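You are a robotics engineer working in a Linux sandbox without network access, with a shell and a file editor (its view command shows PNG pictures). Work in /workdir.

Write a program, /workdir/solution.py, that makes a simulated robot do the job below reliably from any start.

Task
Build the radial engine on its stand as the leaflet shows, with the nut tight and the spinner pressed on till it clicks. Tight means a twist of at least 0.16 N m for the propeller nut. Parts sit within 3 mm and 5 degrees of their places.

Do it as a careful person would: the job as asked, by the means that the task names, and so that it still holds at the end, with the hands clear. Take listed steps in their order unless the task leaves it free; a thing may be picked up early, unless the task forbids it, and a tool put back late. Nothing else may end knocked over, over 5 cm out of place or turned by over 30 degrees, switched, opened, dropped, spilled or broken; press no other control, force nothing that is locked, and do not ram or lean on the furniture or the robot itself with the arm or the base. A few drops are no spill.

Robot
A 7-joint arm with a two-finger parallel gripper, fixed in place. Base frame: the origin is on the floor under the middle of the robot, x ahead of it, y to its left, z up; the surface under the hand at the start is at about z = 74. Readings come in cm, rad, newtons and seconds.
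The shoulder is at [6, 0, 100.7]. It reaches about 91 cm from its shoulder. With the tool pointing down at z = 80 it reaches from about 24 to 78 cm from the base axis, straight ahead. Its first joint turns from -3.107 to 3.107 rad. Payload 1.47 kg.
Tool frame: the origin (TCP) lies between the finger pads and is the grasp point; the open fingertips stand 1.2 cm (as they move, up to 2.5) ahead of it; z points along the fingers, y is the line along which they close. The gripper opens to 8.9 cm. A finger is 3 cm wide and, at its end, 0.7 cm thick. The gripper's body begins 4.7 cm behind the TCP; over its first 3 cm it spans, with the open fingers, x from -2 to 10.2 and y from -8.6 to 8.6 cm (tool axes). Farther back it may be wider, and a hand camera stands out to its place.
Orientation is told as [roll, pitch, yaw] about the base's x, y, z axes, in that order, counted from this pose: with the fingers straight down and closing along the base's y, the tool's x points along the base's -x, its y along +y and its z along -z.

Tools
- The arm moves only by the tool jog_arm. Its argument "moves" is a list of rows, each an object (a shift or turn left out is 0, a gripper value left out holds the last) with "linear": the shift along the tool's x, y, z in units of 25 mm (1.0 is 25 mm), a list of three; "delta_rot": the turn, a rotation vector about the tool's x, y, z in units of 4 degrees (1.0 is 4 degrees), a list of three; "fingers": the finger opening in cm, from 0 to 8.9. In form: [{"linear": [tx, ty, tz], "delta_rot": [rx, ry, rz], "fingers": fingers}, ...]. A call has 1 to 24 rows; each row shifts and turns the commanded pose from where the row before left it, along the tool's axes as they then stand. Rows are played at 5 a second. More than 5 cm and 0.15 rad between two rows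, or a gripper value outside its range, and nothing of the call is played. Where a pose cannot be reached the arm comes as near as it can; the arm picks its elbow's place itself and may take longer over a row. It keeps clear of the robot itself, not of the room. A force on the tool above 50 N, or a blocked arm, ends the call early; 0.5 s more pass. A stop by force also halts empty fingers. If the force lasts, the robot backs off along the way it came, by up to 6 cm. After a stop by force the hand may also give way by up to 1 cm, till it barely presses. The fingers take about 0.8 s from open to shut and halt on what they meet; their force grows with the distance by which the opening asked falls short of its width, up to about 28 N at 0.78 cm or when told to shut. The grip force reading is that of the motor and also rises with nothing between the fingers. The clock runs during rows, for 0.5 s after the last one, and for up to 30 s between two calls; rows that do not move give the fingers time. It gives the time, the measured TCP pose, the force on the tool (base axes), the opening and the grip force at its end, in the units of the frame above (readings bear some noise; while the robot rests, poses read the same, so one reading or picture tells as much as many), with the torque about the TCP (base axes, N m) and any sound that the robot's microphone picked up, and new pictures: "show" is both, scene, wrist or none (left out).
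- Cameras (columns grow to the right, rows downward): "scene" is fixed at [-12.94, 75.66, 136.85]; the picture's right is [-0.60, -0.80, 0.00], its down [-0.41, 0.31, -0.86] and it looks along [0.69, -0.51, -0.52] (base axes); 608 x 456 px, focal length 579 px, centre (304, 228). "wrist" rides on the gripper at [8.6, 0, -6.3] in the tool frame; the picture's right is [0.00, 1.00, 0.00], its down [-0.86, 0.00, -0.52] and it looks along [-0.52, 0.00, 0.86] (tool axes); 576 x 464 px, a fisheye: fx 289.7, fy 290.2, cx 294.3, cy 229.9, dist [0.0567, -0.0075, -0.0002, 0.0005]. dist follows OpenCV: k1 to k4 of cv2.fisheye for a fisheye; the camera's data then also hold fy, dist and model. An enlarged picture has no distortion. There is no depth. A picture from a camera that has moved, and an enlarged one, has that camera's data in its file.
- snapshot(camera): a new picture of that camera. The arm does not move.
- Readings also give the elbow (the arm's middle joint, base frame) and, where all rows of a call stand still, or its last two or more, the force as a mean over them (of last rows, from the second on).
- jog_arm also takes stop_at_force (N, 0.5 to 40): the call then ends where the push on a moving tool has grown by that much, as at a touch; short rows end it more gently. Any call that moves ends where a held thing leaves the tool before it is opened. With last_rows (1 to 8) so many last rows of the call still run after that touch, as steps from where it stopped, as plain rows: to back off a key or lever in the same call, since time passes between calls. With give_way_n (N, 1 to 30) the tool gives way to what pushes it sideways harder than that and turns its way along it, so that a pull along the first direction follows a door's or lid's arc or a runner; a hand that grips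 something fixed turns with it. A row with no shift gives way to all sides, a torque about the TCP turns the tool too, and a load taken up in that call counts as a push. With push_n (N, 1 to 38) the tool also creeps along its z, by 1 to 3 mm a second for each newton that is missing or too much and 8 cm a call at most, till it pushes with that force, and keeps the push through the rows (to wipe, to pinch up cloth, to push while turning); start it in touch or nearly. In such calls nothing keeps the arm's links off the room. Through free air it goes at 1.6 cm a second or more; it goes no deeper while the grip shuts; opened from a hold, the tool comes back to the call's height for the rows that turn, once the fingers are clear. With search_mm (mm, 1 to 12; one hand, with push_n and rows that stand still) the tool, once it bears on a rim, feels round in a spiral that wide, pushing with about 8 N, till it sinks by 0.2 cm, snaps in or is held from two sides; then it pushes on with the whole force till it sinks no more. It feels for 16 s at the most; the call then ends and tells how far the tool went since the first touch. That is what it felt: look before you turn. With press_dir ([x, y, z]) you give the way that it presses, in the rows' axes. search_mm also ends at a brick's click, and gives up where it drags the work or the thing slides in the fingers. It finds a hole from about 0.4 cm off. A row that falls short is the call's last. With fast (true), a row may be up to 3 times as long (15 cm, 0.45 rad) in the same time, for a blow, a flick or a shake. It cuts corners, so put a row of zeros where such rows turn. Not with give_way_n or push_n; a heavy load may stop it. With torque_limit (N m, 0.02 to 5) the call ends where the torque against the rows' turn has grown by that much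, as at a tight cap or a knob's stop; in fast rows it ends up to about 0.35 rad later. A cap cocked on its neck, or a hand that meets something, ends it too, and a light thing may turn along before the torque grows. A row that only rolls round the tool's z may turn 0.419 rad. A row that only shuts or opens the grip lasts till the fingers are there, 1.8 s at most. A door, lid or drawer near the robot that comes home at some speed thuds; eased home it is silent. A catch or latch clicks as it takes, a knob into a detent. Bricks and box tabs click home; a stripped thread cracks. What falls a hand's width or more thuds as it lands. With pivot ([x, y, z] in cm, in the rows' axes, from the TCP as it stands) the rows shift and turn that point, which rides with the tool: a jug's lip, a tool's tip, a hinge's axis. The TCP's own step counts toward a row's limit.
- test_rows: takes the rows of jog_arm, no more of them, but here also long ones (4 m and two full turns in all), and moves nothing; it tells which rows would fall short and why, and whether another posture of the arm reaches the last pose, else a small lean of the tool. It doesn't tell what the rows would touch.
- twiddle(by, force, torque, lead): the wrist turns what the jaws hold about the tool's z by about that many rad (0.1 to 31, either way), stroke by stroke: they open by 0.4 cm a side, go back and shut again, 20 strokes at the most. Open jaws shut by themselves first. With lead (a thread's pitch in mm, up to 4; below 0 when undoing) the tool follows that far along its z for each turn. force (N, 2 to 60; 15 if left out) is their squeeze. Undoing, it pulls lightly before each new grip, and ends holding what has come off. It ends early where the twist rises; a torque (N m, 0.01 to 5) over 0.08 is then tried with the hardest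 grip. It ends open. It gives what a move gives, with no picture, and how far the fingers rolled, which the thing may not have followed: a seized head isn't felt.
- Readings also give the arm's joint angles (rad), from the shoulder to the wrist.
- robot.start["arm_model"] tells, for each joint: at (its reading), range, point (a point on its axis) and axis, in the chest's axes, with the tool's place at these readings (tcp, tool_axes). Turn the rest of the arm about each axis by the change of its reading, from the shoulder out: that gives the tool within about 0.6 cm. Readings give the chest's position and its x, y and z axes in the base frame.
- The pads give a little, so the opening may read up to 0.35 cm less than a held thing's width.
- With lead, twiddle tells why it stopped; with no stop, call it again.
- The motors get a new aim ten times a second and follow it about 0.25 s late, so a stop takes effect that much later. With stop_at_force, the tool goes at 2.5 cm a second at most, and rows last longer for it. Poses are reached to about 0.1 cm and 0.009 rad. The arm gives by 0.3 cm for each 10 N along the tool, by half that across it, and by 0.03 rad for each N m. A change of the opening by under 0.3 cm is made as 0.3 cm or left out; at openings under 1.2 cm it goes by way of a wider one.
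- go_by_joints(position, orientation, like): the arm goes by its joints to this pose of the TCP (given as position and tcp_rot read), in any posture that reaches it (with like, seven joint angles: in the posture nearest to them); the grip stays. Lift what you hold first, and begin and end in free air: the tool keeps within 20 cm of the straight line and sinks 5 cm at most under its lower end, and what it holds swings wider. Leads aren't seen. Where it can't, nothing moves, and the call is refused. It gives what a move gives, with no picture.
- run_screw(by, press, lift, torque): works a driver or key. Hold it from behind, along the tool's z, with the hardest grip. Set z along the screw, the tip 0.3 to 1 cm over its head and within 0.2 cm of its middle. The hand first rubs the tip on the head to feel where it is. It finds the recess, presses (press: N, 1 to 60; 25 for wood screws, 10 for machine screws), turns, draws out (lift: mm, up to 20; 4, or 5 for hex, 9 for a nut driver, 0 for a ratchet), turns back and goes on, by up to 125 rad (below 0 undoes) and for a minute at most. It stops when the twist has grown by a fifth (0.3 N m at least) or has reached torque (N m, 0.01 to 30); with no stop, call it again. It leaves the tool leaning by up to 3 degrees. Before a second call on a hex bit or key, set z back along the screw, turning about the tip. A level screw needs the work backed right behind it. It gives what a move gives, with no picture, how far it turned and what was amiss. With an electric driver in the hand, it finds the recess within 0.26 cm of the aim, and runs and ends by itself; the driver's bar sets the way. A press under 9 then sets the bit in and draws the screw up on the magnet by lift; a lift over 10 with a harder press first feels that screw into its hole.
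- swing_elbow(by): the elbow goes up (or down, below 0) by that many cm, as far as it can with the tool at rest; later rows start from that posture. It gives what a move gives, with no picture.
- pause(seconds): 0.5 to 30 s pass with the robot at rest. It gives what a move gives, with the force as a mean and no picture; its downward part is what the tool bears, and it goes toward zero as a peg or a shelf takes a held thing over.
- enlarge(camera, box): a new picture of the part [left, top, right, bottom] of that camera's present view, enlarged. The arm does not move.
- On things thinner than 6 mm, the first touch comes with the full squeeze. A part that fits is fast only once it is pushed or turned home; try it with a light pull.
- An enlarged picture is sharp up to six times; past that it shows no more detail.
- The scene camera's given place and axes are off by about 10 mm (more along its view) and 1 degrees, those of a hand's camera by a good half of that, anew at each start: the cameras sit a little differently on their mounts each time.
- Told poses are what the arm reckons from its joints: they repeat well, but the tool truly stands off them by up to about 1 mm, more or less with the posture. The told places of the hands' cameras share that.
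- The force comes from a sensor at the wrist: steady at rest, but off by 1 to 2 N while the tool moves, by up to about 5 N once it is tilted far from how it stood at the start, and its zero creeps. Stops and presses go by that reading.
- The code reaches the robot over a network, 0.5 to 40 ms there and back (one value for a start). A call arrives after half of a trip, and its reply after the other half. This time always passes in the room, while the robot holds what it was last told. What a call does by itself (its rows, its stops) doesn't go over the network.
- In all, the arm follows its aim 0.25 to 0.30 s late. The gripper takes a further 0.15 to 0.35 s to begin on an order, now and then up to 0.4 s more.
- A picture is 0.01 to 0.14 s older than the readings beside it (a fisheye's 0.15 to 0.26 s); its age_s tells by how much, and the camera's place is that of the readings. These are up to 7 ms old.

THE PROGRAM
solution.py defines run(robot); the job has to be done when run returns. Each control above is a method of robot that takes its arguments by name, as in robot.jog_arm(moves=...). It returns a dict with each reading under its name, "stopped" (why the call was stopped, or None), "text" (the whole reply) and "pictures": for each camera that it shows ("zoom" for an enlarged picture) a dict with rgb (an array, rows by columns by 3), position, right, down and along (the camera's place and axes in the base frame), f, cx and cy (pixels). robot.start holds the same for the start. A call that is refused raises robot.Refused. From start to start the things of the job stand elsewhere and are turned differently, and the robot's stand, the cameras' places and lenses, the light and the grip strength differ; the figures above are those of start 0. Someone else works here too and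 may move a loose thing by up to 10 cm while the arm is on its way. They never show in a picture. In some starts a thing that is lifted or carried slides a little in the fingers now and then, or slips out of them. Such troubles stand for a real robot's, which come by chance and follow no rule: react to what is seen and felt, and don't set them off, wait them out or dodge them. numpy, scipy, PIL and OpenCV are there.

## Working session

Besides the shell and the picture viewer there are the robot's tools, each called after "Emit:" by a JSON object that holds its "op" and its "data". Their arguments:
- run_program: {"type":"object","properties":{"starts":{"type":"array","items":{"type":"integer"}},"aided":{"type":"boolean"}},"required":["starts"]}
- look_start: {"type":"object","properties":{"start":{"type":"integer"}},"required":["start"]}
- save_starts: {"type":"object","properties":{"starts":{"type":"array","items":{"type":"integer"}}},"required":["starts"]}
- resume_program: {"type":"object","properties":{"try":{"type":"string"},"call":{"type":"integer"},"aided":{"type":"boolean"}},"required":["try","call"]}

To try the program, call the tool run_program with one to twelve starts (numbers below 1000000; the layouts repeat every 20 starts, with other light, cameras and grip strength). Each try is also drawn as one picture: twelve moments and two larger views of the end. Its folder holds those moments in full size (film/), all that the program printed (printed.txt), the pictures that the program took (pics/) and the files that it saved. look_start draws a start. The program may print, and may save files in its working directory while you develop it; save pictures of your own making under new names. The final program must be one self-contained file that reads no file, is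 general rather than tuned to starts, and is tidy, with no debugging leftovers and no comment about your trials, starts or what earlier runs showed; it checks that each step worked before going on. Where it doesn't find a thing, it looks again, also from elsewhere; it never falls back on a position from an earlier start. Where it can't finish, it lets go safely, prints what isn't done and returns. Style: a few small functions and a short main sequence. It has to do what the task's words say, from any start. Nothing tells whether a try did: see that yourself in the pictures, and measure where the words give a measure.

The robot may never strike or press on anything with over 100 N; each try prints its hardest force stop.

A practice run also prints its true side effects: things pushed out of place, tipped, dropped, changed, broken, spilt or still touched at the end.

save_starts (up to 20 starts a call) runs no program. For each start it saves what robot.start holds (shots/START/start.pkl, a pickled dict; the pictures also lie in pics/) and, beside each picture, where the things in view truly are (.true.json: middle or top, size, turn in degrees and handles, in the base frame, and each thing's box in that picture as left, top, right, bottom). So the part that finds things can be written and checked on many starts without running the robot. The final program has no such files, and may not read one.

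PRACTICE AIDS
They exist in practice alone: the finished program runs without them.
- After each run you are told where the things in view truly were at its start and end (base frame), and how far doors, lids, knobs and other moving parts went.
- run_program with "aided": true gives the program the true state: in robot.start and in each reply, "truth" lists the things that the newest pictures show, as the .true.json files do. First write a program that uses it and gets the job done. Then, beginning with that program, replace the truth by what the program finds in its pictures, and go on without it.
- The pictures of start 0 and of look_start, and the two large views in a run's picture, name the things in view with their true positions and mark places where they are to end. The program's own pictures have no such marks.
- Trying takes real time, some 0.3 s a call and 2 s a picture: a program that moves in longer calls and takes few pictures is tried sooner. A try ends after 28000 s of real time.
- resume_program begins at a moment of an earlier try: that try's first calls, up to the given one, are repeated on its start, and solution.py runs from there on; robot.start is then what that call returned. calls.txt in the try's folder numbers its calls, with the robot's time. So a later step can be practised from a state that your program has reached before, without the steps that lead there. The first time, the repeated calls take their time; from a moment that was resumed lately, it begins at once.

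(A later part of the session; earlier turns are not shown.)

```bash
cd /workdir; grep "TROUBLE\|STOP jog" runs/021_start*/log.txt | cut -c1-260
```

```text
runs/021_start10/log.txt:[414 t652]   STOP jog_arm stopped in row 6: the held thing left the tool; the commanded pose is now the measured one [31.79, 63.66, 85.86] F [0.4, 0.5, -0.1]
runs/021_start10/log.txt:[414 t654] set_down TROUBLE stopped in row 6: the held thing left the tool; the commanded pose is now the measured one post [ 1.19 68.69 85.86 -0.1  -0.    0.4 ] w 0.0 q [ 0.83  0.65  0.41  1.66 -0.38  0.5   0.12] F [0.4, 0.5, -0.1]
runs/021_start10/log.txt:[575 t1082] install TROUBLE the arm fell short post [ 0.93 63.37 91.19 -0.12  0.   -0.01] w 3.28 q [ 0.7   0.64  0.33  1.33 -0.21  1.21 -0.  ] F [0.2, 0.7, -0.6]
runs/021_start10/log.txt:[603 t1138] install TROUBLE no spinner where it was expected post [ 1.18 68.21 80.83  1.44 -0.01  1.01] w 8.88 q [ 1.88  1.28 -0.84  1.05 -0.21  1.17  1.83] F [0.1, 0.1, -1.1]
runs/021_start10/log.txt:[631 t1190] install TROUBLE no spinner where it was expected post [ 1.18 70.23 82.2   1.44  0.    0.85] w 8.88 q [ 1.52  1.15 -0.21  0.88 -0.68  1.31  1.93] F [0.0, 0.2, -1.4]
runs/021_start10/log.txt:[658 t1239] install TROUBLE no spinner where it was expected post [ 1.05 71.78 84.74  0.   -0.   -0.  ] w 8.88 q [ 1.02  1.19  0.13  0.52 -0.13  1.43  0.04] F [0.0, 0.6, -0.8]
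runs/021_start10/log.txt:[661 t1242] clear_hand TROUBLE the arm fell short post [ 1.05 71.57 87.71  0.   -0.    0.01] w 8.88 q [ 1.03  1.21  0.13  0.4  -0.12  1.52  0.03] F [-0.1, 0.7, -0.6]
runs/021_start10/log.txt:[663 t1244] clear_hand TROUBLE the arm fell short post [ 1.05 71.38 88.63  0.   -0.    0.01] w 8.88 q [ 1.03  1.18  0.1   0.44 -0.1   1.52  0.02] F [-0.1, 0.3, -0.7]
runs/021_start11/log.txt:[61 t120] install TROUBLE the exhaust ring does not sit right post [ 0.46 49.77 92.18  1.6   0.18  0.04] w 8.84 q [ 1.47  0.05 -1.    2.2  -0.    0.74  1.61] F [0.1, 0.0, -0.2]
runs/021_start11/log.txt:[85 t160] install TROUBLE no exhaust ring in sight post [ -0.44  50.51 104.85   1.71  -0.     0.25] w 8.84 q [ 0.07  0.14 -0.42  1.66 -0.19  1.41  1.82] F [0.4, -0.1, 0.0]
runs/021_start11/log.txt:[108 t200] install TROUBLE no exhaust ring in sight post [  1.35  57.49 104.83   1.69  -0.     0.25] w 8.84 q [ 1.    0.46  0.64  1.28 -0.5   1.58  1.96] F [0.2, -0.1, 0.1]
runs/021_start11/log.txt:[131 t240] install TROUBLE no exhaust ring in sight post [ -0.44  54.43 104.75   1.69   0.01   0.25] w 8.84 q [ 0.31  0.34 -0.79  1.5  -0.01  1.42  1.68] F [0.1, -0.2, 0.1]
runs/021_start11/log.txt:[154 t279] install TROUBLE no exhaust ring in sight post [  1.37  50.45 104.88   1.71  -0.     0.25] w 8.84 q [ 0.71  0.19  0.85  1.65 -0.38  1.46  1.96] F [-0.2, -0.5, 0.3]
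runs/021_start11/log.txt:[177 t319] install TROUBLE no exhaust ring in sight post [ -0.45  57.45 104.89   1.69  -0.     0.25] w 8.84 q [ 0.16  0.47 -0.71  1.31  0.05  1.48  1.64] F [-0.1, -0.4, 0.2]
runs/021_start3/log.txt:[274 t441] install TROUBLE the cylinder does not sit right post [ 1.15 42.3  88.34  3.05 -0.   -0.41] w 8.89 q [ 1.17 -0.23 -0.01  2.71  0.12  0.26  2.94] F [0.4, -0.3, -0.4]
runs/021_start3/log.txt:[302 t497] install TROUBLE the hand cannot get at the cylinder post [ 1.14 42.51 84.23  2.88 -0.    0.  ] w 8.89 q [ 0.56  0.06  0.59  2.38 -0.05  0.72  2.92] F [0.1, -0.4, -0.2]
runs/021_start3/log.txt:[330 t550] install TROUBLE no cylinder where it was expected post [ 0.04 72.11 84.16  0.82 -0.    0.4 ] w 8.89 q [ 0.23  0.84 -0.17  1.28 -0.27  0.79  1.07] F [0.0, -0.1, -0.1]
runs/021_start3/log.txt:[358 t605] install TROUBLE no cylinder where it was expected post [ 0.13 75.59 83.02  0.91 -0.    0.7 ] w 8.89 q [ 0.34  0.96 -0.15  1.17 -0.72  0.78  1.52] F [0.0, 0.4, -0.1]
runs/021_start3/log.txt:[387 t663] install TROUBLE no cylinder where it was expected post [ 0.1  74.28 83.72  0.88  0.01  0.55] w 8.89 q [ 0.04  0.93  0.26  1.18 -0.87  0.9   1.47] F [0.2, 0.3, -0.1]
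runs/021_start3/log.txt:[410 t699] install TROUBLE the hand cannot get at the cylinder post [  2.04  57.38 104.9    1.69  -0.     0.25] w 8.89 q [ 1.63  0.48  0.73  1.28 -0.54  1.59  1.98] F [0.3, 0.1, 0.0]
runs/021_start5/log.txt:[45 t97] take TROUBLE the fingers met something on the way to the exhaust ring post [-0.07 54.22 77.87  1.5  -0.19  0.  ] w 2.56 q [ 0.07  0.63 -0.16  1.71  0.09  1.01  1.44] F [-0.4, 0.0, 0.0]
runs/021_start5/log.txt:[221 t383] install TROUBLE the hand cannot get at the cylinder post [ 0.28 52.37 88.19  1.19 -0.   -0.  ] w 8.83 q [ 0.6   0.29 -0.34  1.95  0.12  0.93  1.11] F [0.2, -0.3, -0.2]
runs/021_start5/log.txt:[244 t421] install TROUBLE the hand cannot get at the cylinder post [  1.46  57.38 104.88   1.69  -0.     0.25] w 8.83 q [ 1.25  0.41  0.42  1.3  -0.4   1.54  1.91] F [0.0, 0.0, -0.1]
runs/021_start5/log.txt:[267 t461] install TROUBLE the hand cannot get at the cylinder post [ -0.34  54.39 104.87   1.7    0.     0.25] w 8.83 q [ 0.39  0.34 -0.78  1.49 -0.01  1.43  1.68] F [0.1, 0.1, -0.1]
runs/021_start5/log.txt:[290 t502] install TROUBLE the hand cannot get at the cylinder post [  1.47  50.36 104.9    1.7    0.     0.25] w 8.83 q [ 0.87  0.17  0.79  1.66 -0.36  1.45  1.94] F [0.0, 0.1, 0.0]
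runs/021_start5/log.txt:[313 t543] install TROUBLE the hand cannot get at the cylinder post [ -0.34  57.34 104.79   1.69   0.     0.24] w 8.83 q [ 0.28  0.46 -0.72  1.33  0.05  1.47  1.63] F [0.4, 0.0, 0.2]
runs/021_start5/log.txt:[336 t583] install TROUBLE the hand cannot get at the cylinder post [  1.47  54.4  104.77   1.69  -0.     0.25] w 8.83 q [ 0.97  0.35  0.75  1.46 -0.47  1.52  1.98] F [-0.1, 0.1, 0.2]
runs/021_start6/log.txt:[201 t326] install TROUBLE the hand cannot get at the cylinder post [  0.29  53.98 108.07  -1.57  -0.     0.  ] w 8.86 q [ 0.26  0.22  0.02  1.44 -0.    1.48 -1.57] F [-0.2, 0.3, -0.3]
runs/021_start6/log.txt:[223 t363] install TROUBLE the hand cannot get at the cylinder post [ -0.82  50.3  104.79  -1.7   -0.     0.25] w 8.86 q [-0.5   0.13 -0.47  1.67  0.3   1.43 -1.9 ] F [-0.2, -0.1, 0.1]
runs/021_start6/log.txt:[246 t403] install TROUBLE the hand cannot get at the cylinder post [  0.99  57.41 104.7   -1.69  -0.     0.25] w 8.86 q [ 0.35  0.48  0.76  1.32 -0.07  1.48 -1.62] F [-0.5, -0.2, 0.0]
runs/021_start6/log.txt:[269 t443] install TROUBLE the hand cannot get at the cylinder post [ -0.81  54.28 104.71  -1.69  -0.     0.25] w 8.86 q [-0.33  0.33 -0.73  1.48  0.45  1.51 -1.97] F [-0.5, 0.1, 0.3]
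runs/021_start6/log.txt:[294 t492] install TROUBLE the hand cannot get at the cylinder post [  0.98  53.99 107.99  -1.57  -0.     0.  ] w 8.86 q [ 0.94  0.22  0.04  1.44 -0.01  1.48 -1.57] F [-1.3, 0.1, 0.4]
runs/021_start6/log.txt:[316 t526] install TROUBLE the hand cannot get at the cylinder post [ -0.81  57.16 104.66  -1.69   0.     0.25] w 8.86 q [-0.44  0.45 -0.65  1.31  0.5   1.57 -1.96] F [-1.0, -0.1, 0.5]
runs/021_start7/log.txt:[552 t1025] install TROUBLE the arm fell short post [ 0.96 53.55 91.69 -0.09  0.01 -0.01] w 3.18 q [ 0.55  0.29  0.45  1.84 -0.13  1.04  0.01] F [1.0, 0.8, 0.4]
runs/021_start7/log.txt:[577 t1075] install TROUBLE the arm fell short post [ 1.15 62.75 86.12 -0.47  0.   -0.38] w 4.0 q [ 1.21  1.27 -0.01  0.32 -0.14  1.9  -0.44] F [1.2, 0.7, 0.4]
runs/021_start7/log.txt:[579 t1078] clear_hand TROUBLE the arm fell short post [ 1.15 62.72 86.37 -0.47  0.   -0.38] w 4.81 q [ 1.22  1.23 -0.01  0.38 -0.14  1.88 -0.43] F [1.0, 0.7, 0.2]
runs/021_start7/log.txt:[581 t1080] clear_hand TROUBLE the arm fell short post [ 1.15 62.76 87.15 -0.47  0.   -0.37] w 5.59 q [ 1.23  1.18 -0.08  0.46 -0.08  1.84 -0.44] F [1.0, 0.7, 0.3]
runs/021_start7/log.txt:[583 t1082] clear_hand TROUBLE the arm fell short post [ 1.15 62.76 87.4  -0.47  0.   -0.37] w 6.4 q [ 1.23  1.18 -0.08  0.45 -0.08  1.85 -0.44] F [0.8, 0.5, 0.3]
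runs/021_start7/log.txt:[585 t1084] clear_hand TROUBLE the arm fell short post [ 1.15 62.72 87.59 -0.47  0.   -0.37] w 7.22 q [ 1.23  1.18 -0.08  0.44 -0.08  1.86 -0.45] F [1.4, 0.9, 0.3]
runs/021_start8/log.txt:[64 t122] install TROUBLE no cam gear where it was expected post [-0.48 61.76 86.92 -1.27  0.   -0.  ] w 8.89 q [-0.64  0.6   0.21  1.5  -0.14  1.06 -1.19] F [-0.2, 0.0, 0.0]
runs/021_start8/log.txt:[459 t755] install TROUBLE the propeller does not sit right post [-0.37 52.02 92.68 -1.17 -0.    0.02] w 8.89 q [-0.2   0.2  -0.19  1.92  0.06  1.02 -1.22] F [0.1, -0.4, 0.2]
runs/021_start8/log.txt:[482 t794] install TROUBLE the hand cannot get at the propeller post [ -1.44  57.33 104.76  -1.69   0.     0.25] w 8.89 q [-1.15  0.43 -0.54  1.3   0.45  1.55 -1.94] F [-0.2, -0.4, 0.1]
runs/021_start8/log.txt:[505 t832] install TROUBLE no propeller in sight post [  0.36  54.39 104.65  -1.7   -0.     0.25] w 8.89 q [-0.35  0.34  0.74  1.49  0.02  1.43 -1.7 ] F [-0.4, -0.6, 0.4]
runs/021_start8/log.txt:[528 t871] install TROUBLE no propeller in sight post [ -1.46  50.33 104.74  -1.71  -0.01   0.26] w 8.89 q [-0.84  0.17 -0.8   1.67  0.37  1.45 -1.96] F [-0.4, -0.5, 0.2]
runs/021_start8/log.txt:[557 t929] install TROUBLE no propeller where it was expected post [-1.39 80.27 81.44 -0.08  0.    1.  ] w 8.89 q [-1.72  1.21  0.78  1.24  0.9  -0.4  -1.51] F [0.2, -0.5, 0.3]
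runs/021_start8/log.txt:[585 t984] install TROUBLE no propeller where it was expected post [-1.47 76.27 84.53 -0.16 -0.    0.4 ] w 8.89 q [-1.29  0.93 -0.29  1.18  0.45  0.69 -0.42] F [0.1, -0.6, 0.4]
runs/021_start9/log.txt:[402 t671]   STOP jog_arm stopped in row 7: the held thing left the tool; the commanded pose is now the measured one [18.54, 63.53, 83.85] F [-0.4, 0.1, -0.7]
runs/021_start9/log.txt:[402 t673] set_down TROUBLE stopped in row 7: the held thing left the tool; the commanded pose is now the measured one post [ 1.38 64.76 83.85 -0.82 -0.    0.2 ] w 0.0 q [ 1.3   0.64  0.04  1.55  0.17  0.82 -0.97] F [-0.4, 0.1, -0.7]
runs/021_start9/log.txt:[450 t758] install TROUBLE the propeller is not to be seen in its place post [ 1.19 57.73 92.33 -1.17 -0.   -0.6 ] w 8.87 q [ 1.47  0.69 -0.11  1.25 -0.43  1.57 -0.92] F [2.0, 0.5, -1.9]
runs/021_start9/log.txt:[477 t810] install TROUBLE no propeller where it was expected post [ 1.32 56.11 84.58 -1.5  -0.    0.01] w 8.87 q [ 1.35  0.43 -0.04  1.83  0.03  0.88 -1.52] F [0.3, 0.2, -0.5]
runs/021_start9/log.txt:[504 t863] install TROUBLE no propeller where it was expected post [ 1.48 57.96 84.38 -1.33 -0.   -0.01] w 8.87 q [ 1.55  0.5  -0.08  1.73  0.04  0.91 -1.35] F [0.2, 0.2, -0.8]
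runs/021_start9/log.txt:[531 t915] install TROUBLE no propeller where it was expected post [ 1.52 58.03 85.01 -1.34 -0.    0.  ] w 8.87 q [ 1.52  0.48  0.01  1.74 -0.    0.92 -1.34] F [0.5, -0.1, -0.8]
runs/021_start9/log.txt:[558 t966] install TROUBLE no propeller where it was expected post [ 1.35 56.43 84.46 -1.46  0.   -0.  ] w 8.87 q [ 1.43  0.45 -0.08  1.81  0.05  0.89 -1.49] F [0.5, 0.0, -0.8]
```

```bash
cd /workdir && wc -l src/*.py dev/debug.py && cat src/a_base.py src/b_shapes.py
```

```text
   79 src/a_base.py
  220 src/b_shapes.py
  309 src/c_vision.py
  110 src/d_arm.py
  167 src/e_plan.py
  331 src/f_job.py
   98 dev/debug.py
 1314 total
"""Builds the radial engine on its stand, in the leaflet's order.

Lengths are in cm, angles in rad, poses are 4 x 4 matrices in the base frame.
Things are found by their colour in a map of the table and measured by fitting
the edges of their models to enlarged pictures of the wrist camera.
"""
from contextlib import suppress
from dataclasses import dataclass, field
from itertools import combinations, product

import cv2
import numpy as np
from scipy.optimize import least_squares
from scipy.spatial import Delaunay, cKDTree
from scipy.spatial.transform import Rotation

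PI = np.pi
TABLE = 74.0
SHOULDER = np.array([6.0, 0.0, 100.7])
inv, norm = np.linalg.inv, np.linalg.norm


class Trouble(Exception):
    """A step did not work."""


# ---------------------------------------------------------------- poses

def frame(place=(0, 0, 0), turn=(0, 0, 0)):
    pose = np.eye(4)
    pose[:3, :3] = Rotation.from_rotvec(turn).as_matrix()
    pose[:3, 3] = place
    return pose


def shift(x=0.0, y=0.0, z=0.0):
    return frame((x, y, z))


def turn(x=0.0, y=0.0, z=0.0):
    return frame(turn=(x, y, z))


def apply(pose, points):
    return np.asarray(points, float) @ pose[:3, :3].T + pose[:3, 3]


def unit(v):
    return v / np.maximum(norm(v, axis=-1, keepdims=True), 1e-9)


def wrap(angle, period=2 * PI):
    return (angle + period / 2) % period - period / 2


def heading(v):
    return np.arctan2(v[1], v[0])


def turn_between(a, b):
    """The rotation vector from pose a to pose b, in a's axes."""
    return Rotation.from_matrix(a[:3, :3].T @ b[:3, :3]).as_rotvec()


def tilt_between(a, b):
    return np.arccos(np.clip(a[:3, 2] @ b[:3, 2], -1, 1))


def distance(a, b):
    return norm(a[:3, 3] - b[:3, 3])


def between(a, b, step, angle):
    """Poses on the straight way from a to b, without a."""
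    way, rotation = b[:3, 3] - a[:3, 3], turn_between(a, b)
    count = int(max(norm(way) / step, norm(rotation) / angle)) + 1
    return [frame(way * s) @ a @ frame(turn=rotation * s) for s in np.arange(1, count + 1) / count]


# ---------------------------------------------------------------- models

@dataclass
class Block:
    """A box from corner low to corner high, in the axes of pose."""
    low: tuple
    high: tuple
    colour: tuple = (1, 1, 1)
    pose: np.ndarray = field(default_factory=frame)

    def at(self, pose):
        return Block(self.low, self.high, self.colour, pose @ self.pose)

    def corners(self):
        return apply(self.pose, list(product(*zip(self.low, self.high))))

    def points(self, step):
        axes = [np.linspace(a, b, int((b - a) / step) + 2) for a, b in zip(self.low, self.high)]
        return apply(self.pose, np.stack(np.meshgrid(*axes), -1).reshape(-1, 3))

    def gap(self, points):
        local = apply(inv(self.pose), points)
        return norm(local - np.clip(local, self.low, self.high), axis=1).min()

    def hides(self, points, eye):
        local, eye = apply(inv(self.pose), points), apply(inv(self.pose), eye)
        ends = [(np.add(corner, inset) - local) / (eye - local + 1e-9)
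                for corner, inset in ((self.low, 0.02), (self.high, -0.02))]
        return np.maximum(np.minimum(*ends).max(-1), 0) < np.minimum(np.maximum(*ends).min(-1), 1)


class Turned:
    """A body of revolution about z, from its outline (radius, height), counter-clockwise."""
    GRID = 0.01

    def __init__(self, outline, colour):
        self.outline, self.colour = np.array(outline, float), colour
        cells = np.round(self.outline / self.GRID).astype(np.int32) + [0, 3]
        section = np.zeros(cells.max(0)[::-1] + 5, np.uint8)
        self.section = cv2.erode(cv2.fillPoly(section, [cells], 1), np.ones((5, 5), np.uint8)) > 0
        self.sides = np.roll(self.outline, -1, 0) - self.outline
        self.normals = unit(self.sides[:, ::-1] * [1, -1])

    @staticmethod
    def circle(radius, z, step):
        angle = np.linspace(0, 2 * PI, int(2 * PI * radius / step) + 8, endpoint=False)
        return np.c_[radius * np.cos(angle), radius * np.sin(angle), np.full(len(angle), z)]

    def points(self, step):
        return np.vstack([self.circle(*(corner + side * s), step)
                          for corner, side in zip(self.outline, self.sides)
                          for s in np.arange(0, 1, step / norm(side))])

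    def edges(self, eye, step):
        """Creases and silhouettes seen from eye, as (points, directions)."""
        for (r, z), side, normal, before in zip(self.outline, self.sides, self.normals,
                                                np.roll(self.normals, 1, 0)):
            if r == 0:
                continue
            ring = self.circle(r, z, step * max(1, r / 3))
            sight = np.c_[ring[:, :2] @ eye[:2] / r - r, eye[2] - ring[:, 2]]
            ring = ring[((sight @ normal) * (sight @ before) < 0) | (normal @ before < 0.87)]
            yield ring, np.cross([0, 0, 1], ring) / r
            if abs(side[1]) > 0.35:
                cosine = (r + side[0] / side[1] * (eye[2] - z)) / max(norm(eye[:2]), 1e-6)
                for sign in (1, -1) if abs(cosine) < 1 else ():
                    ends = [(r, 0, z), (r + side[0], 0, z + side[1])]
                    yield line(*apply(turn(z=heading(eye) + sign * np.arccos(cosine)), ends), step)

    def hides(self, points, eye):
        depth = np.r_[0.06, np.arange(0.12, 2 * self.outline.max(), 0.12)]
        ray = (points[:, None] + unit(eye - points)[:, None] * depth[:, None]) / self.GRID
        rows = np.clip(ray[..., 2] + 3.5, 0, self.section.shape[0] - 1).astype(int)
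        columns = np.clip(np.hypot(ray[..., 0], ray[..., 1]) + 0.5, 0, self.section.shape[1] - 1).astype(int)
        return self.section[rows, columns].any(1)


def line(a, b, step):
    way = np.subtract(b, a)
    count = max(1, int(norm(way) / step))
    return a + way * ((np.arange(count) + 0.5) / count)[:, None], np.tile(unit(way), (count, 1))


def chain(*points):
    return list(zip(points, points[1:]))


def mirrored(lines):
    return np.vstack([lines, np.multiply(lines, [1, -1, 1])])


class Shape:
    """Solids, and the straight edges that show on them. z = 0 is the underside."""

    def __init__(self, solids, lines=(), step=0.15):
        self.solids, self.step = solids, step
        self.lines = [line(a, b, step) for a, b in lines]
        skins = [solid.points(0.12) for solid in solids]
        self.skin = np.vstack(skins)
        self.colours = np.vstack([np.tile(s.colour, (len(p), 1)) for s, p in zip(solids, skins)])
        self.cloud = self.skin[np.unique(np.round(self.skin / 0.5), axis=0, return_index=True)[1]]
        self.box = Block(self.skin.min(0), self.skin.max(0))
        self.middle = (self.box.low + self.box.high) / 2
        self.pale = self.colours.mean() > 0.75

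    def edges(self, pose, eye, screens=()):
        """Points and directions, in the shape's axes, of the edges that eye sees."""
        local = apply(inv(pose), eye)
        found = self.lines + [e for s in self.solids if isinstance(s, Turned) for e in s.edges(local, self.step)]
        points, directions = (np.vstack(part) for part in zip(*found))
        for solid in self.solids:
            seen = ~solid.hides(points, local)
            points, directions = points[seen], directions[seen]
        for screen in screens:
            seen = ~screen.hides(apply(pose, points), eye)
            points, directions = points[seen], directions[seen]
        return points, directions


# Colours are relative to the table top.
BLACK, GREY, STEEL, SILVER = (0.22, 0.22, 0.23), (0.52, 0.54, 0.58), (0.62, 0.63, 0.67), (0.85, 0.85, 0.85)
RED, ORANGE, BRASS, YELLOW = (0.8, 0.23, 0.22), (1.08, 0.54, 0.22), (0.75, 0.52, 0.1), (1.0, 0.85, 0.3)
COPPER, WOOD, BLUE = (0.68, 0.4, 0.27), (0.8, 0.5, 0.27), (0.32, 0.46, 0.7)

SLOT_ANGLE, SLOT_RADIUS = 2 * PI / 7, 5.77
FLOOR, POST_TOP, SHAFT_TOP = 3.6, 6.0, 14.3


def bored(outline, colour):
    """The solids of a part that slides on the shaft; its bore looks dark from above."""
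    top = outline[-1][1]
    return [Turned([(0.44, 0), *outline, (0.54, top), (0.44, top - 0.1)], colour),
            Block((-0.35, -0.35, 0), (0.35, 0.35, 0.01), BLACK)]


def stand_shape():
    outer, inner, slot, slope = 3.3, 2.92, 0.63, np.tan(PI / 7)
    rim = POST_TOP - 0.1
    solids = [Turned([(0, 0), (6.4, 0), (6.4, 1.6), (4.9, 1.6), (4.9, 1.8), (4.7, 2.0), (0, 2.0)], STEEL),
              Turned([(0, FLOOR), (0.4, FLOOR), (0.4, SHAFT_TOP - 0.2), (0.3, SHAFT_TOP), (0, SHAFT_TOP)], STEEL)]
    blocks = [Block((0, -outer * slope, 3.3), (outer, outer * slope, FLOOR), GREY),
              Block((inner, slot, 3.3), (outer, outer * slope, rim), GREY),
              Block((inner, -outer * slope, 3.3), (outer, -slot, rim), GREY)]
    side = mirrored(
        chain((outer, 0, 3.3), (outer, outer * slope, 3.3))
        + chain((outer, 0, FLOOR), (outer, slot, FLOOR), (outer, slot, rim), (outer, outer * slope, rim))
        + chain((inner, inner * slope, FLOOR), (inner, slot, FLOOR), (inner, slot, rim), (inner, inner * slope, rim))
        + chain((3.22, 3.22 * slope, POST_TOP), (3.22, 0.72, POST_TOP), (3.0, 0.72, POST_TOP),
                (3.0, 3.0 * slope, POST_TOP)))
    turns = [turn(z=k * SLOT_ANGLE) for k in range(7)]
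    return Shape(solids + [block.at(t) for t in turns for block in blocks],
                 np.vstack([apply(t, side) for t in turns]), step=0.3)


def cylinder_shape():
    """Lies along x, from the T-shaped foot to the red rocker covers."""
    solids = [Block((-3.2, -1, 0), (-2.9, 1, 2.4), BLACK), Block((-2.9, -0.6, 0), (-2.44, 0.6, 2.4), BLACK),
              Block((-2.44, -1.2, 0), (-2.14, 1.2, 2.4), BLACK), Block((-2.14, -1.1, 0.7), (0.92, 1.1, 1.7), BLACK),
              Block((-2.14, -0.7, 0.2), (0.92, 0.7, 2.15), BLACK), Block((0.92, -1.25, 0), (2.53, 1.25, 2.4), GREY),
              Block((2.53, 0.2, 0.25), (3.2, 1.12, 2.15), RED), Block((2.53, -1.12, 0.25), (3.2, -0.2, 2.15), RED)]
    foot = [(-3.2, 0), (-3.2, 1), (-2.9, 1), (-2.9, 0.6), (-2.44, 0.6), (-2.44, 1.2), (-2.14, 1.2), (-2.14, 0)]
    head = [(0.92, 0), (0.92, 1.25), (2.53, 1.25), (2.53, 0)]
    lines = [((-2.1, 0.41 + side, 2.3), (0.9, 0.8 + side, 2.3)) for side in (0.105, -0.105)]
    for plan in (foot, head):
        lines += [edge for z in (0, 2.4) for edge in chain(*[(x, y, z) for x, y in plan])]
        lines += [((x, y, 0.2), (x, y, 2.4)) for x, y in plan if y > 0.9]
    lines += [edge for z in (0.3, 2.1)
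              for edge in chain((2.6, 0.2, z), (3.15, 0.2, z), (3.15, 1.12, z), (2.6, 1.12, z))]
    lines += [((3.15, y, 0.4), (3.15, y, 2.0)) for y in (0.2, 1.12)]
    return Shape(solids, mirrored(lines))


def propeller_shape():
    plan = [(1.3, 0.7), (3.5, 0.95), (5.5, 1.25), (7.5, 1.35), (9.5, 1.2), (12, 0.8), (13.5, 0.4)]
    blade = [Block((x0, -(y0 + y1) / 2, 0.55), (x1, (y0 + y1) / 2, 0.75), YELLOW if x0 == 12 else WOOD)
             for (x0, y0), (x1, y1) in chain(*plan)]
    lines = mirrored(chain(*[(x, y, 0.8) for x, y in plan[3:]]))
    return Shape(bored([(1.3, 0), (1.3, 1.3)], WOOD) + blade + [block.at(turn(z=PI)) for block in blade],
                 np.vstack([lines, apply(turn(z=PI), lines)]))


@dataclass(eq=False)
class Kind:
    """A kind of part. seat is its height on the stand; it is gripped across width, with the fingertips
    at the height tips, at one of grips; to fetch it, spare grips (pose, width) will do too."""
    name: str
    shape: Shape
    seat: float
    width: float
    tips: float
    grips: list = field(default_factory=lambda: ALL_ROUND)
    period: float = 0.0
    spare: list = ()


STAND = stand_shape()
LEAFLET, LEAFLET_LEAN = Block((-0.3, -21, 0), (0, 21, 29.7)), 0.51
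TUBE = [(5.5 + 0.7 * np.cos(a), 0.7 + 0.7 * np.sin(a)) for a in np.arange(24) * PI / 12]
ALL_ROUND = [turn(z=k * PI / 12) for k in range(24)]

EXHAUST = Kind("exhaust ring", Shape([Turned(TUBE, COPPER)]), 1.6, 1.6, 0.15,
               [yaw @ shift(y=5.42) @ turn(z=side) for yaw in ALL_ROUND for side in (0, PI)])
GEAR = Kind("cam gear", Shape(bored([(1.65, 0), (1.65, 1.15), (0.85, 1.15), (0.85, 3.4)], BRASS)), FLOOR, 1.7, 2.4)
CYLINDER = Kind("cylinder", cylinder_shape(), FLOOR, 2.5, 0.3, [shift(x=1.3)], 2 * PI,
                [(shift(x=1.5) @ turn(z=PI), 2.5), (turn(z=PI / 2), 6.4), (turn(z=-PI / 2), 6.4)])
NOSE = Kind("nose case", Shape(bored([(3.6, 0), (3.6, 0.45), (2, 0.8), (2, 2.1), (1.25, 3)], BLUE)),
            POST_TOP, 4.0, 1.2)
IGNITION = Kind("ignition ring", Shape([Turned([(2.05, 0), (2.8, 0), (2.8, 1), (2.2, 1), (2.05, 0.85)], ORANGE)]),
                6.8, 5.6, 0.25)
DRIVE = Kind("drive washer", Shape(bored([(1.34, 0), (1.34, 1)], SILVER)), 9.0, 2.7, 0.2)
PROPELLER = Kind("propeller", propeller_shape(), 10.0, 2.6, 0.2, [turn(), turn(z=PI)], PI,
                 [(yaw, 2.6) for k, yaw in enumerate(ALL_ROUND) if k % 12 in (1, 2, 3, 9, 10, 11)])
PRESSURE = Kind("pressure washer", Shape(bored([(1.1, 0), (1.1, 0.8)], BLACK)), 11.3, 2.2, 0.2)
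NUT = Kind("propeller nut", Shape(bored([(1.34, 0), (1.34, 1.1)], YELLOW)), 12.1, 2.7, 0.25)
SPINNER = Kind("spinner", Shape([Turned([(0, 0), (1.4, 0), (1.4, 1), (1.17, 1.77), (0.72, 2.47), (0.2, 2.9),
                                         (0, 2.9)], RED)]), 13.33, 2.8, 0.25)
ORDER = [EXHAUST, GEAR] + [CYLINDER] * 7 + [NOSE, IGNITION, DRIVE, PROPELLER, PRESSURE, NUT, SPINNER]
PLAINEST_FIRST = [EXHAUST, PROPELLER, NOSE, IGNITION, CYLINDER, SPINNER, PRESSURE, GEAR, NUT, DRIVE]
```

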